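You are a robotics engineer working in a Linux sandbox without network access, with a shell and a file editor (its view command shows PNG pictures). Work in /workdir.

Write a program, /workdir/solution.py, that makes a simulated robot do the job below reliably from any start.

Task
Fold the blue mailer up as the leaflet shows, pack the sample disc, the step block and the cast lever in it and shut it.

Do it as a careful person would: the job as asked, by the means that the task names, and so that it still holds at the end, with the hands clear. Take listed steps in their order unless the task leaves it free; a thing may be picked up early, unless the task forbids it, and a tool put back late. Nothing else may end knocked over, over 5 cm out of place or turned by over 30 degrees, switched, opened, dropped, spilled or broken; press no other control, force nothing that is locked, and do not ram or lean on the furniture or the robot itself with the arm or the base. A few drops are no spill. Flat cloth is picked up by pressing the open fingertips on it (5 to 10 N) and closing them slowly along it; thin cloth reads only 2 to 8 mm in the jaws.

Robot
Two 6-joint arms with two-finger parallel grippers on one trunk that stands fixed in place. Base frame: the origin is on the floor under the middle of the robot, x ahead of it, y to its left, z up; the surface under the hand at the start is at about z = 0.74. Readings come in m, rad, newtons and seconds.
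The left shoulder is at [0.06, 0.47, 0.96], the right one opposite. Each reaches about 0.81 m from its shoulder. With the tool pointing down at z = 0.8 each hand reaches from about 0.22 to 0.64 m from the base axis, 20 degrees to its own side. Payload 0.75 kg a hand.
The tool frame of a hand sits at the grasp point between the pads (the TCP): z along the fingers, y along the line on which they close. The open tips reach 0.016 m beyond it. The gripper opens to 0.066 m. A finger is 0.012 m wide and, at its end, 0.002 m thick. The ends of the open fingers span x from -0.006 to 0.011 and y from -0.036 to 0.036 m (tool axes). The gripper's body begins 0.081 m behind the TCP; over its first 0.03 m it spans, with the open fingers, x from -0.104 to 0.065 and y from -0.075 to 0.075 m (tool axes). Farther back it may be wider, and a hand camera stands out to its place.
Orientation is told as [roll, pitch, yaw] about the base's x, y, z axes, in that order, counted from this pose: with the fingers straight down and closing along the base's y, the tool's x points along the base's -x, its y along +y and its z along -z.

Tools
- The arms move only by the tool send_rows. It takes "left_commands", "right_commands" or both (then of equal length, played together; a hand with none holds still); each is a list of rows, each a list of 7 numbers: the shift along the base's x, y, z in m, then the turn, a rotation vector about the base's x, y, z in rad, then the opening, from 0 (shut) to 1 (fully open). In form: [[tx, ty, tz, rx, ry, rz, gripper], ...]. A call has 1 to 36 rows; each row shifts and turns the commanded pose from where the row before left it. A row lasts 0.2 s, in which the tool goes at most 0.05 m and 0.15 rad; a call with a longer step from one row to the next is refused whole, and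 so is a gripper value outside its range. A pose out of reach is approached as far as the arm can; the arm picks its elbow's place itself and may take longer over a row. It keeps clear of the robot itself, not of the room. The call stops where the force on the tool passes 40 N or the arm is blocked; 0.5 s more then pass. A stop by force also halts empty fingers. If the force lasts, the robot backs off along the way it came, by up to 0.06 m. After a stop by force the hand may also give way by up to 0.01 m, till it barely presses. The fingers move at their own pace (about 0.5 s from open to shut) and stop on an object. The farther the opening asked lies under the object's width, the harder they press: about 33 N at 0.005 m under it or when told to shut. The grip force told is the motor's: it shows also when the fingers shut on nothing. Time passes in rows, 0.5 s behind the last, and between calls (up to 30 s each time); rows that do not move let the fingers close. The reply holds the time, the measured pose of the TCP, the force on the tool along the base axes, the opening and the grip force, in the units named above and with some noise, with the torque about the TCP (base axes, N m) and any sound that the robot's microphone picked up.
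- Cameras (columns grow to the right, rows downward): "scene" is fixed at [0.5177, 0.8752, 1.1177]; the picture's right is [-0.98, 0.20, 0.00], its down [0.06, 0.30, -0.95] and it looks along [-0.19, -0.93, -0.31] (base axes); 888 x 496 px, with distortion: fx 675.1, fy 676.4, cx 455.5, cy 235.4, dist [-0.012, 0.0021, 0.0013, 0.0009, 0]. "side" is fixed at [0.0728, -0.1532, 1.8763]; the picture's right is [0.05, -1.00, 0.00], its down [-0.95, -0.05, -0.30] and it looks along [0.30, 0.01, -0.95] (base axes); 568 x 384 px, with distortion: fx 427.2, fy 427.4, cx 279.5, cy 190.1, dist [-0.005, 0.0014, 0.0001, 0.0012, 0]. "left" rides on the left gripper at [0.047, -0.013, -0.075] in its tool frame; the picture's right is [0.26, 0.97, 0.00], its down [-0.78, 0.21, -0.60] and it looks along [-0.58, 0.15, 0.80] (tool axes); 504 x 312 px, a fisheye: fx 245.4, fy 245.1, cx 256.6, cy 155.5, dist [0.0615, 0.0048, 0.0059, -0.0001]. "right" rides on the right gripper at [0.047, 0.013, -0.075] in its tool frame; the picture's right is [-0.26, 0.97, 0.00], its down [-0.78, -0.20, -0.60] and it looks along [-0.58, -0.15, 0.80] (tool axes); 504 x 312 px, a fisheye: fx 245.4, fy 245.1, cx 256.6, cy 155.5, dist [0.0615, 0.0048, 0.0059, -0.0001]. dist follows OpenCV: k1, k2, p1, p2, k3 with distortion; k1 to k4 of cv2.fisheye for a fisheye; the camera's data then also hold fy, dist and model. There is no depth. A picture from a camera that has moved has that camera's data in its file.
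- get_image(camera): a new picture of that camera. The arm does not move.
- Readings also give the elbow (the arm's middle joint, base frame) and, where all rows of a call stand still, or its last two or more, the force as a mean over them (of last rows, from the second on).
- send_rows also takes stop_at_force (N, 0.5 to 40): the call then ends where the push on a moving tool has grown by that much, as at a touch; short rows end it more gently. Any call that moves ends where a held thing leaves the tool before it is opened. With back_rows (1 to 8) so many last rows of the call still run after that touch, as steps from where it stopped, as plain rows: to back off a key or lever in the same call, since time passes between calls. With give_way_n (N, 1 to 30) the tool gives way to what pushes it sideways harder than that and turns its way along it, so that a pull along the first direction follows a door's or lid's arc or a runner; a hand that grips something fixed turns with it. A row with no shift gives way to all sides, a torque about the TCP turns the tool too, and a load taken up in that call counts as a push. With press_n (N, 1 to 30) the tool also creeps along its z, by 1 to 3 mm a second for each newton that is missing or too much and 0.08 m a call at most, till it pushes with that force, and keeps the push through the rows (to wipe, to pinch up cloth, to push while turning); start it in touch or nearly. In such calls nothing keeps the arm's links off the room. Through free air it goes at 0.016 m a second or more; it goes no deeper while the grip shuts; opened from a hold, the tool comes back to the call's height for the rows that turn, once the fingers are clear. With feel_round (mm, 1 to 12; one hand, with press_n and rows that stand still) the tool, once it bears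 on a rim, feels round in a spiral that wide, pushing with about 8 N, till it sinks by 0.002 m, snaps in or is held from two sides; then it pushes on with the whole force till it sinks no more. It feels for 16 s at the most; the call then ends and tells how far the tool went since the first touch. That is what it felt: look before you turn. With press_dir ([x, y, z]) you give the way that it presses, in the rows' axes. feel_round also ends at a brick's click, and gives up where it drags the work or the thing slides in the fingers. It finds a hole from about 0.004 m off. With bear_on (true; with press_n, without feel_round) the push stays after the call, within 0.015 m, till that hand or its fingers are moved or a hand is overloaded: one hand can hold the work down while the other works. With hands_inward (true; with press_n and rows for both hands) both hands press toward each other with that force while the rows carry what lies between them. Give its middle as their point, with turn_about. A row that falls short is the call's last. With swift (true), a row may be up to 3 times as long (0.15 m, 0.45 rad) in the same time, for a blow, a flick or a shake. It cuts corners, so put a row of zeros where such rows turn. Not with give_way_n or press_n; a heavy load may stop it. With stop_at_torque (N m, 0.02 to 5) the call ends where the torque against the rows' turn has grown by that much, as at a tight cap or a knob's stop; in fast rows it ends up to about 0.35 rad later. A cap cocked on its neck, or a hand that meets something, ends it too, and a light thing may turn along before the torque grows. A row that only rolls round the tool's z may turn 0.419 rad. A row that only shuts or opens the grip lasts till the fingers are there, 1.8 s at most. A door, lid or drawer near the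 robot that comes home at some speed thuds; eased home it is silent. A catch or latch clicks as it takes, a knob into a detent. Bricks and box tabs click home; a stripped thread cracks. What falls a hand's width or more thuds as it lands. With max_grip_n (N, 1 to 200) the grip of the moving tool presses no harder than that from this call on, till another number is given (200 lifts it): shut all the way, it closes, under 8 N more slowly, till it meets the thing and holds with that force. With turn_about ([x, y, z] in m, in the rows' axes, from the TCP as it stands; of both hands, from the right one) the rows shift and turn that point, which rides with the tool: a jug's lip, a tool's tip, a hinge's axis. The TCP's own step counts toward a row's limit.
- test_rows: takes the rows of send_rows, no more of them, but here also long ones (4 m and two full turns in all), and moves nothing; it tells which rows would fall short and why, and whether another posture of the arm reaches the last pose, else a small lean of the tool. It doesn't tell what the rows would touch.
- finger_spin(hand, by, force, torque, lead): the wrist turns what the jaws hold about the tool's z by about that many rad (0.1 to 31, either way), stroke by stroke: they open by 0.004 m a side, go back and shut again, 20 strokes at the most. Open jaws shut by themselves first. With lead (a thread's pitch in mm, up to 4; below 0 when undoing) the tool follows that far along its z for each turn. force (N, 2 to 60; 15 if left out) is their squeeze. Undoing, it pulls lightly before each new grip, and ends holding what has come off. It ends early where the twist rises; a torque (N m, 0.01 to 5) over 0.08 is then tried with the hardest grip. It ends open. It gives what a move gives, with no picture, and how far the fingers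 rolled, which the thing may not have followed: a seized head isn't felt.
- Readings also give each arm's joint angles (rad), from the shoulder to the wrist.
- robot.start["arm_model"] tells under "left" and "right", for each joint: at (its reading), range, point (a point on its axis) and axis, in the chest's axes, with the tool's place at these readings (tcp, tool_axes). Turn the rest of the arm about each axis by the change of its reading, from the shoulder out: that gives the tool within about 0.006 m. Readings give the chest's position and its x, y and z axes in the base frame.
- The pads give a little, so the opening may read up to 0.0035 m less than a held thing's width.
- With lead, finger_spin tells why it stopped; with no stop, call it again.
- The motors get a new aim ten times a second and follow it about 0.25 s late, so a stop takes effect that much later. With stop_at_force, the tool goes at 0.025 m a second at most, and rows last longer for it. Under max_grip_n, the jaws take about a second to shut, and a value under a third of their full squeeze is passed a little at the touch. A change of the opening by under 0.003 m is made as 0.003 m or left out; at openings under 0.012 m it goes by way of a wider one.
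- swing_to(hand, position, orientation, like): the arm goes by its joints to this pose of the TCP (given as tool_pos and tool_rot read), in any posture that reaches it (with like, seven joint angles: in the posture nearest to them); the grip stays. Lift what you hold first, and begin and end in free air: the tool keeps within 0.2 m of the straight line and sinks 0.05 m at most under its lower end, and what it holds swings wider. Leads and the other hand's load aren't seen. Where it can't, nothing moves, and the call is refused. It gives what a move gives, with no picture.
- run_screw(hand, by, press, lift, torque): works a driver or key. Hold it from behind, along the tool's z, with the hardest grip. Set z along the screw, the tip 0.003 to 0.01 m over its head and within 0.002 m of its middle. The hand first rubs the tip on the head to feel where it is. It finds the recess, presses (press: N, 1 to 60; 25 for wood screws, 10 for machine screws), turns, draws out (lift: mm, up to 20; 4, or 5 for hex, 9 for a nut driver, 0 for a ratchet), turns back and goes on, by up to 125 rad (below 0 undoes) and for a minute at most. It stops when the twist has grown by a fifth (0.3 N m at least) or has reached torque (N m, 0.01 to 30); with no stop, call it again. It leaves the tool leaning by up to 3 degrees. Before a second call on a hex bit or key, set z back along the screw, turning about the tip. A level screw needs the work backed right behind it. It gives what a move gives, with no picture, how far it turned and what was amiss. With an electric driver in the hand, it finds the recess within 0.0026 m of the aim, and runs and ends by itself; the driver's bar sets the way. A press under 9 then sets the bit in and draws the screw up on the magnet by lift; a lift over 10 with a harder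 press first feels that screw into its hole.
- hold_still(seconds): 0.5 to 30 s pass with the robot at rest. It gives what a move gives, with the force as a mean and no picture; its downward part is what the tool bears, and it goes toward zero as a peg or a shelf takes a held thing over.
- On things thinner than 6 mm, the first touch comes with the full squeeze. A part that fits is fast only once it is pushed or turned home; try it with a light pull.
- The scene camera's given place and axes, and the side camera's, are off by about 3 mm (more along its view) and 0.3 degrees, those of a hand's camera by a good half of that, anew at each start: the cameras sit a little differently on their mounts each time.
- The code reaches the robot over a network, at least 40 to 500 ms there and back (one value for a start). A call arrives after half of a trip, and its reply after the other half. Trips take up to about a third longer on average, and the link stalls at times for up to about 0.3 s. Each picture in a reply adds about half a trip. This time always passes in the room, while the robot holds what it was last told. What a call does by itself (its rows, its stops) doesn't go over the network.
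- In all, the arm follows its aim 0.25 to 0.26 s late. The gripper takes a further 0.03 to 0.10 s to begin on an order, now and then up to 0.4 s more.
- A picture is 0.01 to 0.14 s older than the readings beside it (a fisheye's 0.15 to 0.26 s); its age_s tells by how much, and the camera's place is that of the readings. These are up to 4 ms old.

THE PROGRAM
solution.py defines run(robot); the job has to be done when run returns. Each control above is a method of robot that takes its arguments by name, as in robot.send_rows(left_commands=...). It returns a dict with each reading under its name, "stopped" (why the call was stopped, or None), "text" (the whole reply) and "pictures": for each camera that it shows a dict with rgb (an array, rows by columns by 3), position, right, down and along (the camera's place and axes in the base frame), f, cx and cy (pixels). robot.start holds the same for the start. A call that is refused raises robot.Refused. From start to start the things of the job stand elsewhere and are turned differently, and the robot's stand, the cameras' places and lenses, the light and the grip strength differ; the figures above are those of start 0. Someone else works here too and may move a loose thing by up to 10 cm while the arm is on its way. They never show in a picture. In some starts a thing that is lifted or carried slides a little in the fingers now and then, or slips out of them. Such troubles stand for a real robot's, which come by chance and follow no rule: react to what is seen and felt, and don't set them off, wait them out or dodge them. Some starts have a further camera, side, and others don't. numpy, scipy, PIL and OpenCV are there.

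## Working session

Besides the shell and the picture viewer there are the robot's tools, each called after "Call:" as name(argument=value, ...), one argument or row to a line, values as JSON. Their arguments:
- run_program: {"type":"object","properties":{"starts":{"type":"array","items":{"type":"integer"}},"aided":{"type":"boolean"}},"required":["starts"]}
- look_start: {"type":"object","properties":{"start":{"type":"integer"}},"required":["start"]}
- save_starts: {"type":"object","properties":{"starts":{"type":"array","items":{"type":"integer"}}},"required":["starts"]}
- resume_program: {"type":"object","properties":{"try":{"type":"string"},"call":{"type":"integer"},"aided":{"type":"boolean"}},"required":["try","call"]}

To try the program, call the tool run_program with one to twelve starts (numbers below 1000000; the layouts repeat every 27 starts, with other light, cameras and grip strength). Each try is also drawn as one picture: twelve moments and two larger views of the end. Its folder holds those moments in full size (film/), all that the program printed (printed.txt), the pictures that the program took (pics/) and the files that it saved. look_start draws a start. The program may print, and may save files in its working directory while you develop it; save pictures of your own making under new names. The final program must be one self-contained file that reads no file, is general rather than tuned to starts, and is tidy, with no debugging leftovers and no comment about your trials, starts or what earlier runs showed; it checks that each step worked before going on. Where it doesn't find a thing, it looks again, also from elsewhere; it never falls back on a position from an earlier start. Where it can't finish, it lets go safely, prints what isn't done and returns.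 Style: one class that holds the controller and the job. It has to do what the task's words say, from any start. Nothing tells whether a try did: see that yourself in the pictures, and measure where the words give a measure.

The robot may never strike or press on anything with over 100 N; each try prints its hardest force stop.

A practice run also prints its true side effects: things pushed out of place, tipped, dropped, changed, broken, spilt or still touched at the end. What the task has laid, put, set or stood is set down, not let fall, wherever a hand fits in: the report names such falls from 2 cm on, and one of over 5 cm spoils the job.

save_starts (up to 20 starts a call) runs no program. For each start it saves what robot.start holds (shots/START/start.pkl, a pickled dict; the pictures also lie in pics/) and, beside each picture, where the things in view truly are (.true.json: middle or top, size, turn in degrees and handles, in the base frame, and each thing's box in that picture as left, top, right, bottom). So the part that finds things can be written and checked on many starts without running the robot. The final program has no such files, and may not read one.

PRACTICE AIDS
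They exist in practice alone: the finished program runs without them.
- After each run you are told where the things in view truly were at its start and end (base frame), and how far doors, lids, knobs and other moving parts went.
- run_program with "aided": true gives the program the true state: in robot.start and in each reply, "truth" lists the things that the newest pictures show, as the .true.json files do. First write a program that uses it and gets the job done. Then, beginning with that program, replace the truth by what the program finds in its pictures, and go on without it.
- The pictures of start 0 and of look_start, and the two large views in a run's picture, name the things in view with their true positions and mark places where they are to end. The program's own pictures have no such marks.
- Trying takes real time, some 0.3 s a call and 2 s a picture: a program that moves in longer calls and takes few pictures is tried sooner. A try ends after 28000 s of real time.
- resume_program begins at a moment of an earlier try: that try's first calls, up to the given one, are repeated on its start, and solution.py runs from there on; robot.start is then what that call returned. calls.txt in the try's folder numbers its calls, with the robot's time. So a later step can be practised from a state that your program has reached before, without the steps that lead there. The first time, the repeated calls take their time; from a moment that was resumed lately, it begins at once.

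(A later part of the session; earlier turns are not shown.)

```bash
cd /workdir && ls && wc -l src/*.py dev/*.py && cat mk.sh && cat src/10_geom.py src/30_ctrl.py
```

```text
__pycache__
dev
mk.sh
mont.py
pics
runs
shots
solution.py
src
start0
t1.py
v
  168 src/10_geom.py
  189 src/20_model.py
  175 src/30_ctrl.py
   24 src/40_steps.py
  235 src/50_fold.py
   54 src/dev.py
    2 dev/all.py
   32 dev/avg.py
   16 dev/g.py
  114 dev/lib.py
  146 dev/model.py
  131 dev/tools.py
 1286 total
#!/bin/bash
cat /workdir/src/[0-9]*.py /workdir/src/dev.py - > /workdir/solution.py
python3 -m py_compile /workdir/solution.py
"""Fold the blue mailer, pack three parts in it and shut it.

Lengths are in mm and angles in degrees; only the calls to the robot use m and rad.
Box frame: origin under the middle of the base panel, x toward the lid, y to the left, z up.
A hand pose is [x, y, z, lean_x, lean_y, spin, opening, fx, fy, fz]: the point between the
fingertips, the lean of the fingers from straight down, the heading of the gripper's bulky side,
the opening, and the force in N with which the fingertips are to push there.
"""
from types import SimpleNamespace

import cv2
import numpy as np
from scipy.spatial.transform import Rotation

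HANDS = ("left", "right")
SIDE = {"left": 1, "right": -1}
OTHER = {"left": "right", "right": "left"}
TABLE = 740.0
JAWS = 66.0
TIP = np.array([4.0, 0.0, 16.0])
TOOL_DOWN = np.diag([-1.0, 1.0, -1.0])
DEAD_BAND = np.array([0.12, 0.62, 0.33, 0.15, 0.25, 0.12])
STIFFNESS = np.array([1190.0, 3900.0, 3700.0, 850.0, 2100.0, 500.0])  # N mm per degree
UP = np.array([0.0, 0.0, 1.0])


def sin(a):
    return np.sin(np.radians(a))


def cos(a):
    return np.cos(np.radians(a))


def heading(v):
    return float(np.degrees(np.arctan2(v[1], v[0])))


def wrap(a, middle=0.0, period=360.0):
    return (a - middle + period / 2) % period - period / 2 + middle


def unit(v):
    return np.asarray(v, float) / np.linalg.norm(v)


def turn(v):
    """Rotation matrix of a rotation vector in degrees."""
    return cv2.Rodrigues(np.radians(np.asarray(v, float)))[0]


def turn_of(R):
    return Rotation.from_matrix(R).as_rotvec(degrees=True)


# ---------------------------------------------------------------------------------- arms

def hand_pose(x, y, z, lean_x=0.0, lean_y=0.0, spin=0.0, opening=0.0, force=(0, 0, 0)):
    return np.array([x, y, z, lean_x, lean_y, spin, opening, *force], float)


def changed(pose, shift=(0, 0, 0), opening=None, force=(0, 0, 0)):
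    return hand_pose(*pose[:3] + shift, *pose[3:6], pose[6] if opening is None else opening, force)


def attitude(pose):
    return turn([pose[4], -pose[3], 0]) @ turn(UP * pose[5]) @ TOOL_DOWN


def pose_of(hand, tip, R, opening):
    z = R[:, 2]
    lean = z[:2] * np.degrees(np.arccos(np.clip(-z[2], -1, 1))) / (np.hypot(*z[:2]) + 1e-9)
    spin = heading(turn([-lean[1], lean[0], 0]) @ -R[:, 0])
    return unwound(hand, hand_pose(*tip, *lean, spin, opening))


def joint_axes(hand, tip, R):
    """Axis and a point on it for the six joints, from the shoulder out."""
    shoulder = np.array([60.0, 470.0 * SIDE[hand], 960.0])
    wrist = tip - R @ (TIP + [0, 0, 200])
    span = wrist - shoulder
    reach = np.linalg.norm(span)
    out = unit([span[0], span[1], 0])
    rise = np.arcsin(span[2] / reach) + np.arccos(min(1.0, (reach ** 2 + 306 ** 2 - 300 ** 2) / (612 * reach)))
    elbow = shoulder + 306 * (out * np.cos(rise) + UP * np.sin(rise))
    across, forearm = np.cross(UP, out), unit(wrist - elbow)
    return [(UP, shoulder), (across, shoulder), (across, elbow), (forearm, wrist),
            (unit(np.cross(forearm, R[:, 2])), wrist), (R[:, 2], wrist)]


def unwound(hand, pose):
    """The pose with the whole turns of its spin chosen as the wrist's last joint needs them."""
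    R = attitude(pose)
    axes = [axis for axis, _ in joint_axes(hand, pose[:3], R)]
    roll = np.degrees(np.arctan2(np.cross(axes[4], R[:, 1]) @ axes[5], axes[4] @ R[:, 1]))
    return np.r_[pose[:5], wrap(pose[5], heading(axes[1]) - 90 - roll), pose[6:]]


def true_frame(hand, tip, R, offsets):
    """Where a hand that reads (tip, R) is, given the errors of its joint readings."""
    for (axis, point), offset in reversed(list(zip(joint_axes(hand, tip, R), offsets))):
        Q = turn(axis * offset)
        tip, R = point + Q @ (tip - point), Q @ R
    return tip, R


def read_frame(hand, tip, R, offsets):
    """The inverse of true_frame."""
    p, Q = tip, R
    for _ in range(4):
        p1, Q1 = true_frame(hand, p, Q, offsets)
        p, Q = p + tip - p1, R @ Q1.T @ Q
    return p, Q


# ------------------------------------------------------------------------------- cameras

def make_camera(data):
    u, _, v = np.linalg.svd(np.stack([data["right"], data["down"], data["along"]], 1))
    rgb = np.asarray(data["rgb"])
    smooth = cv2.GaussianBlur(rgb.astype(np.float32), (0, 0), 0.7)
    light = smooth.mean(-1)
    blue = (smooth[..., 2] - smooth[..., 0]) / (3 * light + 20)
    blue /= np.percentile(blue[blue > 0.13], 60) if (blue > 0.13).sum() > 50 else 0.25
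    dark = (light < 0.4 * np.percentile(light, 90)) & (np.abs(blue) < 0.4)
    return SimpleNamespace(p=np.array(data["position"]) * 1000, R=u @ v, rgb=rgb, light=light, blue=blue,
                           dark=dark.astype(np.float32), fisheye=data.get("model") == "fisheye",
                           f=np.array([data["f"], data.get("fy", data["f"])]),
                           c=np.array([data["cx"], data["cy"]]), k=np.array(data.get("dist", [0.0] * 5), float))


def shifted(cam, twist):
    """The camera moved by twist: a shift, and a turn about its pivot."""
    Q = turn(twist[3:])
    return SimpleNamespace(**{**vars(cam), "R": Q @ cam.R, "p": cam.pivot + Q @ (cam.p - cam.pivot) + twist[:3]})


def project(cam, points):
    q, k = (points - cam.p) @ cam.R, cam.k
    if cam.fisheye:
        r = np.hypot(q[..., :1], q[..., 1:2]) + 1e-9
        t = np.arctan2(r, q[..., 2:])
        return cam.c + cam.f * q[..., :2] * t * np.polyval([*k[3::-1], 1], t * t) / r
    a, b = np.moveaxis(q[..., :2] / np.maximum(q[..., 2:], 1.0), -1, 0)
    r2 = np.minimum(a * a + b * b, 2.0)
    g = np.polyval([k[4], k[1], k[0], 1], r2)
    return cam.c + cam.f * np.stack([a * g + 2 * k[2] * a * b + k[3] * (r2 + 2 * a * a),
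                                     b * g + k[2] * (r2 + 2 * b * b) + 2 * k[3] * a * b], -1)


def rays(cam, pixels):
    m = (np.asarray(pixels, float) - cam.c) / cam.f
    if cam.fisheye:
        d = np.linalg.norm(m, axis=1, keepdims=True) + 1e-9
        t = d
        for _ in range(10):
            t = d / np.polyval([*cam.k[3::-1], 1], t * t)
        return np.c_[np.sin(t) * m / d, np.cos(t)] @ cam.R.T
    q = np.c_[cv2.undistortPoints(m[:, None], np.eye(3), cam.k)[:, 0], np.ones(len(m))]
    return q / np.linalg.norm(q, axis=1, keepdims=True) @ cam.R.T


def sample(image, pixels, outside=None):
    q = pixels.astype(np.float32)
    border = dict(borderMode=cv2.BORDER_REPLICATE) if outside is None else dict(borderValue=outside)
    return cv2.remap(image, q[..., 0], q[..., 1], cv2.INTER_LINEAR, **border)


class Job:
    """The controller and the job."""

    def __init__(self, robot):
        self.robot = robot
        self.reading = {k: v for k, v in robot.start.items() if k != "pictures"}
        self.fixed_cameras = [name for name in ("scene", "side") if name in robot.start["pictures"]]
        self.offsets = {hand: np.zeros(6) for hand in HANDS}
        self.mounts = {name: np.zeros(6) for name in (*HANDS, *self.fixed_cameras)}
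        self.sent, self.goal, self.lead = {}, {}, {hand: np.zeros(6) for hand in HANDS}
        for hand in HANDS:
            self.restart(hand, self.reading[hand + "_width"] * 1000)
        self.box = None
        self.parts = {}

    # ---------------------------------------------------------------------------- readings

    def call(self, name, **arguments):
        reply = getattr(self.robot, name)(**arguments)
        self.reading.update({k: v for k, v in reply.items() if k != "pictures"})
        return reply

    def read(self, hand):
        R = Rotation.from_euler("xyz", self.reading[hand + "_tool_rot"]).as_matrix() @ TOOL_DOWN
        return np.array(self.reading[hand + "_tool_pos"]) * 1000 + R @ TIP, R

    def width(self, hand):
        return self.reading[hand + "_width"] * 1000

    def force(self, hand):
        return np.array(self.reading[hand + "_contact_force"])

    def pose(self, hand):
        return pose_of(hand, *true_frame(hand, *self.read(hand), self.offsets[hand]), self.width(hand))

    def restart(self, hand, opening):
        """Take the measured pose for the commanded one."""
        self.sent[hand] = self.read(hand)
        self.goal[hand] = hand_pose(*self.pose(hand)[:6], opening)
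        self.lead[hand] = np.zeros(6)

    def room(self, hand, x, y, z, toward=0.0, tilt=0.0, spin=0.0, opening=0.0, force=(0, 0, 0)):
        """A hand pose given in the box frame; the fingers lean by tilt and point to the heading toward."""
        yaw = self.box["yaw"]
        place = turn(UP * yaw) @ [x, y, z] + [self.box["x"], self.box["y"], TABLE]
        return unwound(hand, hand_pose(*place, tilt * cos(toward + yaw), tilt * sin(toward + yaw), spin + yaw,
                                       opening, turn(UP * yaw) @ force))

    def local(self, point):
        return turn(UP * -self.box["yaw"]) @ (np.asarray(point)[:3] - [self.box["x"], self.box["y"], TABLE])

    # ------------------------------------------------------------------------------ motion

    def move(self, paths, speed=200.0, rest=0, **options):
        """Take each hand in paths through its poses; tell whether the robot got through without a stop."""
        tracks = {hand: [self.goal[hand]] for hand in paths}
        for k in range(max(map(len, paths.values()))):
            steps = {hand: poses[min(k, len(poses) - 1)] - tracks[hand][-1] for hand, poses in paths.items()}
            n = int(np.ceil(max(max(np.linalg.norm(step[:3]) / (speed * 0.2), np.linalg.norm(step[7:]) / 6, 0.5,
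                                    (np.linalg.norm(step[3:5]) + abs(step[5])) / 6.5) for step in steps.values())))
            for hand, step in steps.items():
                tracks[hand] += [tracks[hand][-1] + step * (i + 1) / n for i in range(n)]
        tracks = {hand: track[1:] + track[-1:] * rest for hand, track in tracks.items()}
        for first in range(0, max(map(len, tracks.values())), 36):
            commands = {hand + "_commands": [self.row(hand, pose) for pose in track[first:first + 36]]
                        for hand, track in tracks.items()}
            reply = self.call("send_rows", **commands, **options)
            for hand in tracks:
                if reply["stopped"] or f"{hand} hand out of reach" in reply["text"]:
                    self.restart(hand, self.goal[hand][6])
            if reply["stopped"]:
                return False
        return True

    def aim(self, hand, pose):
        return read_frame(hand, pose[:3], attitude(pose), self.offsets[hand])

    def command(self, hand, pose):
        """What to command next for pose: each soft joint is led by its dead band and by its load."""
        (p0, R0), (p1, R1) = self.aim(hand, self.goal[hand]), self.aim(hand, pose)
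        J = np.array([[*np.radians(np.cross(axis, p1 - point)), *axis] for axis, point in joint_axes(hand, p1, R1)]).T
        travel = np.linalg.lstsq(J, np.r_[p1 - p0, turn_of(R1 @ R0.T)], rcond=None)[0]
        self.lead[hand] = np.clip(self.lead[hand] + 4 * travel, -DEAD_BAND, DEAD_BAND)
        return true_frame(hand, p1, R1, self.lead[hand] + np.degrees(pose[7:] @ J[:3]) / STIFFNESS)

    def rebase(self, hand, force):
        """Go on from where the hand has got to, taking it to push there with this force."""
        self.goal[hand] = changed(self.pose(hand), 0, self.goal[hand][6], force)
        self.sent[hand] = self.command(hand, self.goal[hand])

    def row(self, hand, pose):
        (p0, R0), (p1, R1) = self.sent[hand], self.command(hand, pose)
        shift, swing = p1 - R1 @ TIP - p0 + R0 @ TIP, turn_of(R1 @ R0.T)
        shift *= min(1.0, 49.5 / (np.linalg.norm(shift) + 1e-9))
        swing *= min(1.0, 8.5 / (np.linalg.norm(swing) + 1e-9))
        R1 = turn(swing) @ R0
        self.sent[hand], self.goal[hand] = (p0 - R0 @ TIP + shift + R1 @ TIP, R1), np.array(pose, float)
        return [*map(float, shift / 1000), *map(float, np.radians(swing)), float(np.clip(pose[6] / JAWS, 0, 1))]

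    def go(self, hand, *poses, **options):
        return self.move({hand: poses}, **options)

    def by(self, hand, shift, opening=None, force=(0, 0, 0)):
        """The hand's commanded pose, shifted."""
        return changed(self.goal[hand], shift, opening, force)

    def settle(self, *hands, within=2.0, tries=3):
        """Correct the commands until the soft joints have brought the free hands where they were told."""
        for _ in range(tries):
            paths = {}
            for hand in hands:
                (p, R), (p0, R0) = self.read(hand), self.aim(hand, self.goal[hand])
                if np.linalg.norm(p - p0) > within or np.linalg.norm(turn_of(R @ R0.T)) > within:
                    paths[hand] = [self.goal[hand]]
                    self.goal[hand] = self.pose(hand)
                    self.sent[hand] = (self.sent[hand][0] + 0.7 * (p - p0),
                                       turn(0.7 * turn_of(R @ R0.T)) @ self.sent[hand][1])
            if not paths:
                return
            self.move(paths)

    def land(self, *hands, limit=24.0, step=3.0):
        """Lower the hands until they bear on something, and take that place for their goal."""
        free = list(hands)
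        for _ in range(int(limit / step)):
            before = {hand: self.pose(hand)[2] for hand in free}
            self.move({hand: [self.by(hand, UP * -step)] for hand in free})
            free = [hand for hand in free if before[hand] - self.pose(hand)[2] > 0.35 * step or self.force(hand)[2] < 4]
            if not free:
                break
        for hand in hands:
            self.rebase(hand, UP * -np.clip(self.force(hand)[2], 4, 12))
        return not free

    # ------------------------------------------------------------------------------ vision

    def picture(self, name):
        """A new picture, with the camera's place as read."""
        cam = make_camera(self.call("get_image", camera=name)["pictures"][name])
        cam.name = name
        if name in HANDS:
            cam.hand = self.read(name)
        return cam

    def placed(self, cam):
        """The camera where the calibration puts it, and how it answers to changes of the calibration."""
        cam = SimpleNamespace(**vars(cam), lever=np.zeros((6, 12 + 6 * len(self.mounts))))
        column, mount = 12 + 6 * list(self.mounts).index(cam.name), self.mounts[cam.name]
        axes = np.eye(3)
        if cam.name in HANDS:
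            (p0, R0), (p1, axes) = cam.hand, true_frame(cam.name, *cam.hand, self.offsets[cam.name])
            cam.p, cam.R = p1 + axes @ R0.T @ (cam.p - p0), axes @ R0.T @ cam.R
            for i, (axis, point) in enumerate(joint_axes(cam.name, p1, axes)):
                cam.lever[:, 6 * HANDS.index(cam.name) + i] = [*np.radians(np.cross(axis, cam.p - point)), *axis]
        cam.lever[:, column:column + 6] = np.kron(np.eye(2), axes)
        cam.pivot = cam.p
        cam.slack = np.repeat([1.0, 0.25] if cam.name in HANDS else [0.3, 0.03], 3)
        return shifted(cam, cam.lever[:, column:column + 6] @ mount)

    def calibrate(self, pictures, reaches):
        """Fit the blank's place, the joints' errors and the cameras' mounts to pictures of the flat blank."""
        spread = np.concatenate([[1.0, 1.0, 1.2, 2.5, 2.0, 2.0] * 2] +
                                [np.repeat([2.0, 0.25] if name in HANDS else [4.0, 0.35], 3) for name in self.mounts])
        fit = fit_mailer(self.box, {"x": 20, "y": 20, "yaw": 3}, [self.placed(cam) for cam in pictures], spread, reaches)
        return fit

    def adopt(self, fit):
        self.box = fit.box
        for i, name in enumerate(self.mounts):
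            self.mounts[name] = self.mounts[name] + fit.shared[12 + 6 * i:18 + 6 * i]
        for i, hand in enumerate(HANDS):
            aim = self.aim(hand, self.goal[hand])
            self.offsets[hand] = self.offsets[hand] + fit.shared[6 * i:6 * i + 6]
            self.goal[hand][:6] = pose_of(hand, *true_frame(hand, *aim, self.offsets[hand]), 0)[:6]
```

```bash
cd /workdir && cat src/40_steps.py src/50_fold.py src/dev.py
```

```text
    # ------------------------------------------------------------------------------- steps

    def home(self, hand):
        return hand_pose(330, 340 * SIDE[hand], 950, 0, 0, -30 * SIDE[hand], JAWS)

    def survey(self):
        """Find the blank, and calibrate the arms and cameras on it."""
        self.move({hand: [self.home(hand)] for hand in HANDS})
        pictures = [self.picture(name) for name in self.fixed_cameras]
        self.box = search_blank(pictures)
        self.adopt(self.calibrate(pictures, (12, 8, 5, 3)))
        middle = self.room("left", 60, 0, 0)
        x, y = np.clip(middle[0], 330, 390), np.clip(middle[1], -60, 60)
        for hand, s in SIDE.items():
            for dx, dy, z, tilt, spin in ((0, 190, 70, 50, 0), (-30, 80, 100, 0, 0), (0, 170, 70, 30, -90),
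                                          (0, 90, 110, 0, -90), (0, 190, 70, 35, -140), (20, 110, 110, 0, -150)):
                self.go(hand, hand_pose(x + dx, y + s * dy, TABLE + z, 0, -s * tilt, s * spin, JAWS), rest=1)
                pictures.append(self.picture(hand))
            self.go(hand, self.home(hand))
        for reaches in ((30, 24, 16, 12, 8, 5), (8, 5, 3, 3)):
            fit = self.calibrate(pictures, reaches)
            self.adopt(fit)
        return fit

    # --------------------------------------------------------------------------- folding

    def spot(self, panel, u, v, angles=(), depth=0.0):
        """Box frame place of the blank's point (u, v), and its panel's axes, with some creases at other angles."""
        Rs, ts = panel_frames({**self.box, **dict(angles), "x": 0, "y": 0, "yaw": 0})
        R, t = Rs[NAMES.index(panel)], ts[NAMES.index(panel)]
        return R @ [u, v, depth] + t - UP * TABLE, R

    def lower_finger(self, pose):
        """The pose shifted so that the lower of the open fingertips is where their middle was."""
        across = attitude(pose)[:, 1]
        return changed(pose, across * np.sign(across[2]) * (pose[6] / 2 + 1), force=pose[7:])

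    def hold(self, hand, x, y, toward, tilt, spin, force=11.0, above=100.0):
        """Press the base on the table with the shut fingertips."""
        pose = self.room(hand, x, y, 12, toward, tilt, spin)
        self.go(hand, changed(pose, UP * above), pose)
        self.settle(hand)
        self.land(hand)
        self.go(hand, self.by(hand, 0, force=UP * -force))

    def lean(self, hand, toward, tilt, spin):
        """Lean the hand that holds the base about its fingertips."""
        self.go(hand, self.room(hand, *self.local(self.goal[hand]), toward, tilt, spin, 0, UP * self.goal[hand][9]))

    def push(self, hand, poses, **options):
        """Take a hand through poses while the other, which holds the base, braces against it."""
        held = self.goal[OTHER[hand]]
        braces = [changed(held, force=(*-0.6 * pose[7:9], held[9])) for pose in poses]
        return self.move({hand: poses, OTHER[hand]: braces}, **options)

    def pry(self, hand, panel, u, v, spin, bends, thrust):
        """Crease up panels that lie on the table, by the grip of one fingertip on the edge at (u, v)."""
        out = np.cross(UP, PANELS[panel].axis)
        first = next(iter(bends))
        crease = self.spot(first, *np.where(out[:2], PANELS[first].point[:2], (u, v)))[0]

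        def at(share, beyond=0.0, force=0.0):
            point = self.spot(panel, *(u, v) + out[:2] * beyond, {name: share * a for name, a in bends.items()})[0]
            along = unit(crease - point)
            lift = min(1.0, 0.3 + 3 * share) * 300 / np.linalg.norm(crease - point)
            force = force * along + (force > 0) * lift * np.cross(along, PANELS[panel].axis)
            return self.lower_finger(self.room(hand, *point, heading(-out), 35 - 8 * share, spin, JAWS, force))

        self.go(hand, changed(at(0, 5), UP * 70), changed(at(0, 5), UP * 5))
        self.settle(hand)
        self.land(hand)
        self.show(hand, 'table')
        inward = turn(UP * self.box["yaw"]) @ -out
        way = unit(np.cross(UP, self.goal[hand][:3] - [60, 470 * SIDE[hand], 0]))
        way *= np.sign(way @ inward)
        self.go(hand, self.by(hand, 0, force=UP * -7), self.by(hand, way * 7 / (way @ inward), force=way * 7 - UP * 7), speed=25)
        self.show(hand, 'slid')
        self.rebase(hand, way * 7 - UP * 7)
        slip = self.goal[hand][:3] - at(0)[:3]
        print('   slip', turn(UP * -self.box["yaw"]) @ slip, at(.5,0,thrust)[7:])
        poses = [self.by(hand, 0, force=inward * thrust - UP * 5)]
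        poses += [changed(pose, slip, force=pose[7:]) for pose in (at(share, -1, thrust) for share in np.linspace(0, 1, 12) ** 1.3)]
        self.push(hand, poses, speed=100)
        self.show(hand, 'lift'); self.angles(); self.show(OTHER[hand])
        self.push(hand, [changed(at(0.9, 25), slip), changed(at(0.3, 35), slip)])

    def release(self, *hands):
        """Lift the hands straight out of the mailer and take them home."""
        self.move({hand: [self.by(hand, UP * 8), self.by(hand, UP * max(20, TABLE + 130 - self.goal[hand][2])),
                          self.home(hand)] for hand in hands})
        for hand in hands:
            self.restart(hand, JAWS)

    def on_front(self, hand, angle=90.0, up=0.0, opening=0.0, press=0.0, roll=0.0):
        """The jaws astride the front wall, beside its notch; roll lifts the mailer's left side."""
        v, slant = self.grip
        point = turn([roll, 0, 0]) @ self.spot("front", -108, v, {"front": angle})[0] + UP * up
        lean = np.array([90 - angle, slant + roll])
        return self.room(hand, *point, heading(lean), np.linalg.norm(lean), 90 * SIDE[hand], opening, UP * -press)

    def take_front(self, hand, v, slant=0.0):
        """Grip the front wall and set it square."""
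        angle, self.grip = self.box["front"], (v, slant)
        self.go(hand, self.on_front(hand, angle, 90, 45), self.on_front(hand, angle, 35, 45))
        self.settle(hand)
        self.go(hand, self.on_front(hand, angle, 0, 45))
        self.settle(hand)
        self.go(hand, self.on_front(hand, angle), rest=2)
        self.go(hand, self.on_front(hand))
        self.box["front"] = 90.0

    def leave_front(self, hand):
        self.go(hand, self.on_front(hand), *[self.on_front(hand, opening=45)] * 3, self.on_front(hand, 90, 90, 45))

    def carry(self, hand, places):
        """Slide the mailer by its front wall through places (x, y, yaw)."""
        poses = [self.on_front(hand, 76, 2)]
        for place in places:
            start = np.array([self.box[key] for key in ("x", "y", "yaw")])
            for share in np.linspace(0, 1, 2 + int(abs(place[2] - start[2]) / 12))[1:]:
                self.box.update(zip(("x", "y", "yaw"), start + share * (place - start)))
                poses.append(self.on_front(hand, 76, 2))
        self.go(hand, *poses, self.on_front(hand), speed=100)
        self.settle(hand)

    def on_wall(self, hand, wall, radius, v, angle, tilt=45.0, force=0.0, thrust=0.0):
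        """The shut fingertips on the outside of the front or back wall."""
        e = 1 if wall == "back" else -1
        point, R = self.spot(wall, e * (61.5 + radius), v, {wall: angle}, -2.5)
        return self.room(hand, *np.maximum(point, [-np.inf, -np.inf, 4]), 90 + 90 * e, tilt, -90, 0,
                         R @ [-e * thrust, 0, force])

    def set_wall(self, hand, wall, v, angle=156.0):
        """Lay a wall nearly flat on the base and keep it there, so that it springs back to square."""
        at = lambda angle, tilt, force: self.on_wall(hand, wall, 62 if wall == "back" else 57, v, angle, tilt, force, 0.35 * force)
        self.push(hand, [at(a, 45, 3) for a in np.linspace(self.box[wall], 120, 5)]
                  + [at(135, 38, 5), at(angle - 8, 35, 8), at(angle, 35, 11)], speed=70)
        self.call("hold_still", seconds=18)
        self.show(hand); self.show(OTHER[hand]); self.snap('scene'); self.angles('max')
        self.push(hand, [at(a, 45, 0) for a in (130, 110, 90, 70, 50)], speed=90)

    def spatula(self, hand, point, toward, spin, force=(0, 0, 0)):
        """The open jaws leaning far over, with the lower fingertip at point."""
        return self.lower_finger(self.room(hand, *point[:2], max(point[2], 5), toward, 58, spin, JAWS, force))

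    def raise_front_wall(self):
        self.hold("left", 20, 30, 180, 35, -90, 14)
        self.look()
        self.pry("right", "front", -130.7, 25, -90, {"front": 54}, 10)
        self.look()
        self.go("right", self.on_wall("right", "front", 95, 30, 5), self.on_wall("right", "front", 56, 30, self.box["front"] - 12))
        self.set_wall("right", "front", 30)
        self.release(*HANDS)

    def raise_back_wall(self):
        def under_wing(angle, out=0.0, force=0.0):
            point, R = self.spot("right wing", 214 + 0.95 * out, -113 - 0.33 * out, {"back": angle, "lid": 0}, -3)
            return self.spatula("left", point, 161, -109, R @ UP * force)

        self.take_front("right", 40)
        self.go("left", changed(under_wing(0, 50), UP * 60), changed(under_wing(0, 45), UP * 6))
        self.settle("left")
        self.go("right", self.on_front("right", 88, 42, roll=-8), speed=80)
        self.settle("right")
        self.go("left", under_wing(0))
        self.settle("left")
        self.go("right", self.on_front("right", 90, 2), speed=60)
        self.settle("right")
        self.leave_front("right")
        self.hold("right", -15, 0, 0, 10, 180, 12, 60)
        self.look()
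        self.push("left", [under_wing(a, 0, 1.5) for a in range(6, 97, 10)], speed=120)
        self.angles('pass 1')
        self.push("left", [under_wing(a) for a in (80, 60, 40, 20)] + [under_wing(10, 70)])
        self.go("right", self.by("right", UP * 8))
        self.hold("right", -38, 0, 0, 4, 180, 12, 0)
        self.look()
        start = self.box["back"] - 12
        at = lambda radius, angle, force=0.0: self.on_wall("left", "back", radius, 0, angle, 48, force)
        self.go("left", changed(under_wing(10, 140), 0, 0), at(300, start), at(236, start))
        self.push("left", [at(236, a, 0.5) for a in np.linspace(start, 90, 7)] + [at(140, 92), at(62, 92, 2)], speed=120)
        self.look()
        self.lean("right", 0, 33, 180)
        self.set_wall("left", "back", 0)
        self.go("left", self.room("left", 200, 0, 60, 180, 45, -90))
        self.lean("right", 0, 4, 180)
        self.release(*HANDS)

    def fold_ear(self, hand, end, most=152.0):
        """Swing an ear well past square, so that it springs back to about square."""
        s, ear = SIDE[hand], f"{hand} {end} ear"

        def at(angle, force=0.0, shift=(0, 0, 0)):
            if end == "back":
                point, R = self.spot(ear, 85, 136 * s, {ear: angle}, np.interp(angle, (0, 70), (-12, -4)))
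                lean = (np.interp(angle, (40, 150), (-90, -66)) * s, 55, 180)
            else:
                point, R = self.spot(ear, -102, 136 * s, {ear: angle}, np.interp(angle, (0, 70), (-12, -5)))
                lean = (np.interp(angle, (40, 150), (-90, -115)) * s, np.interp(angle, (0, 100), (12, 24)), 90 * s)
            return self.room(hand, *point + shift, *lean, 0, R @ UP * force)

        start = min(self.box[ear], 0) - 8
        behind = np.array([18.0 if end == "back" else -16.0, 4.0 * s, 0.0])
        away = behind + ((0, 50 * s, 15) if end == "back" else (10, 15 * s, 45))
        self.go(hand, changed(at(start, 0, away + [0, 35 * s, 0]), UP * 70), at(start, 0, away), at(start, 0, behind))
        self.settle(hand)
        self.show(hand, ear)
        self.go(hand, *[at(angle, 2) for angle in np.linspace(start + 10, most, 9)], speed=100)
        self.call("hold_still", seconds=8)
        self.show(hand, ear); self.show(OTHER[hand]); self.snap('scene'); self.angles('max')
        self.go(hand, *[at(angle) for angle in (120, 90, 65)], at(65, 0, (0, 50 * s, 30)), at(65, 0, (0, 90 * s, 90)))

    def break_side(self, hand):
        """Get under the side panels and swing them up once, which breaks the outer wall's crease."""
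        s, holder, outer = SIDE[hand], OTHER[hand], f"{hand} outer"

        def under(angle, out=0.0, force=0.0):
            point, R = self.spot(f"{hand} inner", -8, (222 + out) * s, {outer: angle}, -3)
            return self.spatula(hand, point, -90 * s, 180, R @ UP * force)

        self.go(hand, changed(under(0, 55), UP * 70), changed(under(0, 45), UP * 6))
        self.settle(hand)
        self.go(holder, self.on_front(holder, 90, 20, roll=4.5 * s), speed=60)
        self.settle(holder)
        self.snap('scene'); self.angles('lifted'); print(self.truth[hand+' inner wall']['centre'])
        self.go(hand, under(0))
        self.settle(hand)
        self.go(holder, self.on_front(holder), self.on_front(holder, press=7), speed=60)
        self.look()
        self.go(hand, *[under(a, 0, 1.5) for a in np.linspace(8, 86, 8)], speed=120, rest=3)
        self.show(hand); self.snap('scene'); self.angles('max')
        self.go(hand, *[under(a) for a in (70, 50, 30)], under(25, 50))

    def roll_side(self, hand):
        """Raise the outer wall, then fold the inner wall over the ears between the jaws until it clicks in."""
        s = SIDE[hand]

        def at(outer, roll, radius=42.0, squeeze=0.0):
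            angles = {f"{hand} outer": outer, f"{hand} top": min(roll, 90), f"{hand} inner": max(roll - 90, 0)}
            point, R = self.spot(f"{hand} inner", -8, (174.1 + radius) * s, angles, -2.0)
            across = 100.5 - s * point[1]
            if roll < 90:
                tilt, opening = np.degrees(np.arccos(np.clip(across / JAWS, cos(55), 1))), JAWS
            else:
                tilt, opening = heading([across, point[2] - 30]), min(JAWS, np.hypot(across, point[2] - 30))
            middle = point + opening / 2 * np.array([0, s * cos(tilt), -sin(tilt)])
            lean = np.array([10.0, -s * tilt])
            return self.room(hand, *middle, heading(lean), np.linalg.norm(lean), -5 * s * tilt / 55, opening - squeeze, R @ UP * 2 * (roll < 60))

        start = self.box[f"{hand} outer"] - 16
        self.go(hand, at(start, 0, 110), at(start, 0, 50))
        self.go(hand, *[at(a, 0, r) for a, r in zip(np.linspace(start, 90, 6), np.linspace(50, 42, 6))], speed=100)
        self.show(hand); self.snap('scene'); self.angles('up')
        for a in (30,60,90,110,130,150,165,180):
            self.go(hand, at(90, a), speed=60)
            self.show(hand); self.snap('scene'); self.angles(a)
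        self.go(hand, changed(at(90, 180), 0, 0), rest=4)
        self.show(hand); self.snap('scene'); self.angles('shut')
        self.go(hand, *[changed(at(90, 180), 0, 30)] * 3, changed(at(90, 180), UP * 70, 30))

# ======================================================================== development only
import pickle, os, time
np.set_printoptions(precision=1, suppress=True, linewidth=200)
TRUE = {'front': 'front wall', 'back': 'back wall', 'lid': 'lid', 'tuck': 'tuck flap'}
for _h in HANDS:
    TRUE.update({f'{_h} {a}': f'{_h} {b}' for a, b in (('outer', 'outer wall'), ('top', 'wall top'), ('inner', 'inner wall'), ('back ear', 'back ear'), ('front ear', 'front ear'), ('wing', 'lid wing'))})
def short(k): return k if ' ' not in k else ''.join(w[0] for w in k.split()).upper()
def truebox(T, old=None):
    m = T['blue mailer']; st = dict(old or dict.fromkeys(NAMES[1:], 0.)); st.update(x=m['centre'][0]*1000, y=m['centre'][1]*1000, yaw=wrap(m['yaw']+90.))
    for k, n in TRUE.items():
        if n in T: st[k] = T[n]['now']
    return st
def boxtext(b): return f"({b['x']:.0f},{b['y']:.0f},{b['yaw']:.1f}) " + ' '.join(f'{short(k)}={b[k]:.0f}' for k in NAMES[1:] if abs(b[k]) > 1.4)
class Dev(Job):
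    def __init__(s, robot, resume=None):
        s.n = 0; s.truth = {}; s.log = {}; s.mem = {}
        if resume:
            st = pickle.load(open(f'/workdir/runs/{resume[0]}/state.pkl', 'rb'))
            s.__dict__.update(pickle.loads(st[resume[1]])); s.robot = robot; s.log = {k: v for k, v in st.items() if k <= s.n}
            s.goal = {h: np.r_[g, 0, 0, 0][:10] for h, g in s.goal.items()}
            old = {h: s.read(h)[0] for h in HANDS}; s.reading.update({k: v for k, v in robot.start.items() if k != 'pictures'}); s.note(robot.start)
            print('resumed; hands differ by', *[s.read(h)[0] - old[h] for h in HANDS])
        else:
            Job.__init__(s, robot); s.note(robot.start)
    def note(s, r):
        for t in r.get('truth', []): s.truth[t['name'].replace('blue mailer ', '')] = dict(t, n=s.n)
        s.reading.pop('truth', None)
    def save(s):
        s.log[s.n] = pickle.dumps({k: v for k, v in s.__dict__.items() if k not in ('robot', 'log')}); pickle.dump(s.log, open('state.pkl', 'wb'))
    def call(s, name, **kw):
        r = Job.call(s, name, **kw); s.n += 1; s.note(r); s.save()
        if name != 'get_image':
            extra = [l for l in r['text'].split('\n') if not l.startswith(('t:', 'left_', 'right_', 'chest', 'left joints', 'right joints', 'stops so far', 'truth'))]
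            if extra: print('   #', s.n, [e[:200] for e in extra])
        return r
    def picture(s, name):
        cam = Job.picture(s, name); cv2.imwrite(f'p{s.n:03d}_{name}.png', cam.rgb[..., ::-1])
        pickle.dump(({k: v for k, v in vars(cam).items() if k not in ('rgb', 'light', 'blue', 'dark')}, s.offsets, s.mounts, s.box, s.truth, s.reading), open(f'p{s.n:03d}_{name}.pkl', 'wb'))
        return cam
    def move(s, *a, **k):
        r = Job.move(s, *a, **k); s.save(); return r
    def mark(s, tag):
        s.save(); print('==== MARK', tag, s.n, 't', s.reading['t'])
    def snap(s, *names): return [s.picture(n) for n in names]
    def look(s): s.snap('scene'); s.angles('look'); s.cheat()
    def cheat(s): s.box = truebox(s.truth, s.box)
    def show(s, h, tag=''):
        p = s.pose(h); print(f'{s.n:3d} {tag} {h[0]} at', s.local(p) if s.box else p[:3], 'err', turn(UP * -s.box['yaw']) @ (p - s.goal[h])[:3], 'F', turn(UP * -s.box['yaw']) @ -s.force(h), f'w {s.width(h):.1f}')
    def angles(s, tag=''):
        if 'blue mailer' in s.truth: print(f'{s.n:3d} {tag} TRUE', boxtext(truebox(s.truth)), 'tilt', s.truth['blue mailer']['tilt'])
def qof(h,p,R):
    A=joint_axes(h,p,R); S,E,W=A[0][1],A[2][1],A[3][1]; n,f,m,z=A[1][0],A[3][0],A[4][0],A[5][0]; u=np.degrees(np.arccos((E-S)[2]/306))*np.sign((E-S)[:2]@(W-S)[:2])
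    return np.array([heading(W-S),u,-np.degrees(np.arcsin(f[2]))-u,np.degrees(np.arctan2(np.cross(n,m)@f,n@m)),np.degrees(np.arccos(f@z)),np.degrees(np.arctan2(np.cross(m,R[:,1])@z,m@R[:,1]))])
```

```bash
cd /workdir && cat src/20_model.py && cat dev/all.py
```

```text
# -------------------------------------------------------------------------------- mailer

HALF = 1.4


def mailer_panels():
    """For each panel of the flat blank: its parent, a point and the axis of its crease, its outline."""
    table = {
        "base": (None, (0, 0), (0, 0), [(-61.5, -98.3), (61.5, -98.3), (61.5, 98.3), (-61.5, 98.3)]),
        "front": ("base", (-61.5, 0), (0, 1), [(-61.5, -95), (-61.5, 95), (-130.7, 95), (-130.7, -95)]),
        "back": ("base", (61.5, 0), (0, -1), [(61.5, -95), (130.7, -95), (130.7, 95), (61.5, 95)]),
        "lid": ("back", (130.7, 0), (0, -1), [(130.7, -87.2), (250.4, -87.2), (250.4, 87.2), (130.7, 87.2)]),
        "tuck": ("lid", (250.4, 0), (0, -1), [(250.4, -82.5), (291, -82.5), (302, -79.5), (310, -71.5), (313, -60.5),
                                              (313, 60.5), (310, 71.5), (302, 79.5), (291, 82.5), (250.4, 82.5)])}
    ear = [(65, 95), (128.5, 95), (126, 128.5), (112.5, 152.5), (68, 152.5), (65, 149)]
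    for hand, s in SIDE.items():
        for name, parent, y, outline in (
                ("outer", "base", 98.3, [(-63, 98.3), (63, 98.3), (63, 167.2), (-63, 167.2)]),
                ("top", hand + " outer", 167.2, [(-58.5, 167.2), (58.5, 167.2), (58.5, 174.1), (-58.5, 174.1)]),
                ("inner", hand + " top", 174.1, [(-58.5, 174.1), (58.5, 174.1), (55.7, 242), (-55.7, 242)]),
                ("back ear", "back", 95, ear),
                ("front ear", "front", 95, [(-a, b) for a, b in ear]),
                ("wing", "lid", 87.2, [(134.5, 87.2), (243.5, 87.2), (222.5, 147), (184.5, 147), (165, 132),
                                       (152, 119), (143, 108), (137, 97)])):
            table[f"{hand} {name}"] = (parent, (0, s * y), (s, 0), [(a, s * b) for a, b in outline])
    panels = {}
    for name, (parent, point, axis, outline) in table.items():
        corners = np.array(outline, float)
        if cv2.contourArea(corners.astype(np.float32), True) < 0:
            corners = corners[::-1]
        panels[name] = SimpleNamespace(parent=parent, point=np.array([*point, 0.0]), axis=np.array([*axis, 0.0]),
                                       corners=corners, chain=[name] + (panels[parent].chain if parent else []))
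    return panels


def edge_samples(step=5.0):
    """Points along all panel edges: panel index, place and direction on the flat blank."""
    rows = []
    for i, panel in enumerate(PANELS.values()):
        for a, b in zip(panel.corners, np.roll(panel.corners, -1, 0)):
            n = max(1, int(np.linalg.norm(b - a) / step))
            rows += [(i, *(a + (b - a) * (j + 0.5) / n), 0, *unit(b - a), 0) for j in range(n)]
    rows = np.array(rows)
    return rows[:, 0].astype(int), rows[:, 1:4], rows[:, 4:]


PANELS = mailer_panels()
NAMES = list(PANELS)
EDGE_PANEL, EDGE_POINT, EDGE_WAY = edge_samples()


def panel_frames(box):
    """Rotations and shifts that take points of the flat blank to the room, one for each panel."""
    Rs, ts = [turn(UP * box["yaw"])], [np.array([box["x"], box["y"], TABLE + HALF])]
    for name in NAMES[1:]:
        panel = PANELS[name]
        R, t = Rs[NAMES.index(panel.parent)], ts[NAMES.index(panel.parent)]
        Q = turn(panel.axis * box[name])
        Rs.append(R @ Q)
        ts.append(t + R @ (panel.point - Q @ panel.point))
    return np.array(Rs), np.array(ts)


def first_hit(frames, origin, directions, grow=0.0):
    """Distance to the first panel on each ray, and that panel's index or -1."""
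    depth, who = np.full(len(directions), np.inf), np.full(len(directions), -1)
    for i, (R, t, panel) in enumerate(zip(*frames, PANELS.values())):
        a, d = R.T @ (origin - t), directions @ R
        s = (np.sign(a[2]) * HALF - a[2]) / np.where(np.abs(d[:, 2]) < 1e-9, 1e-9, d[:, 2])
        edges = np.roll(panel.corners, -1, 0) - panel.corners
        normals = edges[:, ::-1] * [1, -1] / np.linalg.norm(edges, axis=1, keepdims=True)
        beyond = (a[:2] + s[:, None] * d[:, :2]) @ normals.T - (panel.corners * normals).sum(1)
        hit = (s > 0) & (s < depth) & (beyond.max(1) < grow)
        depth[hit], who[hit] = s[hit], i
    return depth, who


def visible_edges(frames, cam):
    """The edge points that the camera sees, with their pixels and outward normals in the picture."""
    Rs, ts = frames
    facing = np.sign(np.einsum("nj,nj->n", Rs[:, :, 2], cam.p - ts))[EDGE_PANEL, None]
    points = np.einsum("nij,nj->ni", Rs[EDGE_PANEL], EDGE_POINT + facing * HALF * UP) + ts[EDGE_PANEL]
    pixels = project(cam, points)
    way = project(cam, points + np.einsum("nij,nj->ni", Rs[EDGE_PANEL], EDGE_WAY)) - pixels
    normals = way[:, ::-1] * [-1, 1] * facing / (np.linalg.norm(way, axis=1, keepdims=True) + 1e-9)
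    keep = (pixels > 3).all(1) & (pixels < np.array(cam.light.shape[::-1]) - 4).all(1) & ((points - cam.p) @ cam.R[:, 2] > 10)
    edges = SimpleNamespace(panel=EDGE_PANEL[keep], points=points[keep], pixels=pixels[keep], normals=normals[keep])
    if not keep.any():
        return None
    distance = np.linalg.norm(edges.points - cam.p, axis=1)
    seen = first_hit(frames, cam.p, (edges.points - cam.p) / distance[:, None])[0] > distance - 4
    seen &= first_hit(frames, cam.p, rays(cam, edges.pixels - 2 * edges.normals))[1] >= 0
    seen &= first_hit(frames, cam.p, rays(cam, edges.pixels + 3 * edges.normals), 1.5)[1] < 0
    return SimpleNamespace(**{k: v[seen] for k, v in vars(edges).items()}) if seen.any() else None


def edge_offsets(cam, edges, reach):
    """How far along its normal each edge point is from the nearest rim of blue card; nan where there is none."""
    steps = np.arange(-reach - 5, reach + 5.1)
    lines = edges.pixels[:, None] + steps[None, :, None] * edges.normals[:, None]
    blue, dark = sample(cam.blue, lines), sample(cam.dark, lines)
    k = np.arange(4, len(steps) - 6)
    rim = ((blue[:, k] >= 0.5) & (blue[:, k + 1] < 0.5) & (blue[:, k - 2] > 0.6) & (blue[:, k + 3] < 0.35)
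           & (dark[:, k + 4] + dark[:, k + 6] < 1.2))
    offsets = np.where(rim, steps[k] + (blue[:, k] - 0.5) / np.maximum(blue[:, k] - blue[:, k + 1], 1e-6), 1e9)
    nearest = offsets[np.arange(len(offsets)), np.abs(offsets).argmin(1)]
    middle = len(steps) // 2
    return np.where(nearest < 1e8, nearest, np.nan), (dark[:, middle - 2] < 0.5) & (dark[:, middle + 4] < 0.5)


def fit_mailer(box, free, cams, shared=(), reaches=(20, 12, 8, 5, 3, 3)):
    """Fit the mailer's outline to pictures.

    free gives the spread of each quantity of box that may change, shared the spread of unknowns that move
    the cameras through each camera's matrix `lever`. Each camera may also move by its own `slack`.
    """
    keys, n = list(free), len(free) + len(shared)
    spread = np.concatenate([list(free.values()), shared] + [cam.slack for cam in cams])
    x = np.zeros(len(spread))
    for reach in reaches:
        now = {**box, **{k: box[k] + d for k, d in zip(keys, x * spread)}}
        frames = Rs, ts = panel_frames(now)
        rows, misses, expected = [np.zeros((0, len(x)))], [np.zeros(0)], 0
        for j, cam in enumerate(cams):
            lever = np.zeros((6, len(x)))
            lever[:, n + 6 * j:n + 6 * j + 6] = np.eye(6)
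            if len(shared):
                lever[:, len(keys):n] = cam.lever
            cam = shifted(cam, lever @ (x * spread))
            edges = visible_edges(frames, cam)
            if edges is None:
                continue
            miss, clear = edge_offsets(cam, edges, reach)
            expected += clear.sum()
            slope = np.stack([((project(cam, edges.points + e) - edges.pixels) * edges.normals).sum(1)
                              for e in np.eye(3) * 0.1], 1) * 10
            J = -np.c_[slope, np.radians(np.cross(edges.points - cam.pivot, slope))] @ lever
            for i, key in enumerate(keys):
                if key in ("x", "y"):
                    J[:, i] = slope[:, "xy".index(key)]
                elif key == "yaw":
                    J[:, i] = np.radians(np.cross(edges.points - ts[0], slope)[:, 2])
                else:
                    m, panel = NAMES.index(key), PANELS[key]
                    carried = np.array([key in p.chain for p in PANELS.values()])[edges.panel]
                    arm = edges.points - Rs[m] @ panel.point - ts[m]
                    J[:, i] = np.radians(np.cross(arm, slope) @ Rs[m] @ panel.axis) * carried
            rows.append(J[np.isfinite(miss)] * spread)
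            misses.append(miss[np.isfinite(miss)])
        J, miss, step, scale = np.concatenate(rows), np.concatenate(misses), np.zeros(len(x)), max(reach / 4, 0.8)
        for _ in range(6):
            weight = 1 / (1 + ((miss - J @ step) / scale) ** 2) / (3 * scale) ** 2
            H = J.T @ (J * weight[:, None]) + np.eye(len(x))
            step = np.linalg.solve(H, J.T @ (weight * miss) - x)
        x += step
    good = int((np.abs(miss - J @ step) < 1.5).sum())
    return SimpleNamespace(box={**box, **{k: float(box[k] + d) for k, d in zip(keys, x * spread)}},
                           shared=(x * spread)[len(keys):n], good=good, share=good / max(expected, 1),
                           doubt=dict(zip(keys, np.sqrt(np.diag(np.linalg.inv(H))) * spread)))


def table_map(cam, z, step):
    """A grid over the table at height z, and its pixels."""
    x, y = np.meshgrid(np.arange(40, 950, step), np.arange(-650, 650, step), indexing="ij")
    points = np.stack([x, y, np.full_like(x, z)], -1).astype(float)
    pixels = project(cam, points)
    pixels[(points - cam.p) @ cam.R[:, 2] < 10] = -9
    return points, pixels


def search_blank(cams, step=5):
    """Place and heading of the flat blank, by sliding its shape over a top view of all that is blue."""
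    votes = 0
    for cam in cams:
        points, pixels = table_map(cam, TABLE + 2 * HALF, step)
        votes = votes + sample(np.where(cam.blue > 0.5, 1, cam.dark - 1).astype(np.float32), pixels, 0)
    size = 330 // step
    votes = cv2.copyMakeBorder(votes, *[size] * 4, cv2.BORDER_CONSTANT, value=0)
    best = (-np.inf,)
    for yaw in range(-180, 180, 3):
        shape = np.zeros((2 * size + 1,) * 2, np.float32)
        for panel in PANELS.values():
            corners = (panel.corners @ turn(UP * yaw)[:2, :2].T)[:, ::-1] / step + size
            cv2.fillConvexPoly(shape, np.round(corners * 16).astype(np.int32), 1.0, shift=4)
        _, score, _, (j, i) = cv2.minMaxLoc(cv2.matchTemplate(votes, shape, cv2.TM_CCORR))
        best = max(best, (score, *points[i, j, :2], yaw))
    return {**dict.fromkeys(NAMES[1:], 0.0), **dict(zip(("x", "y", "yaw"), map(float, best[1:])))}


import glob,sys
exec(''.join(open(f).read() for f in sorted(glob.glob('/workdir/src/[0-9]*.py'))+['/workdir/src/dev.py','/workdir/dev/tools.py']))
```

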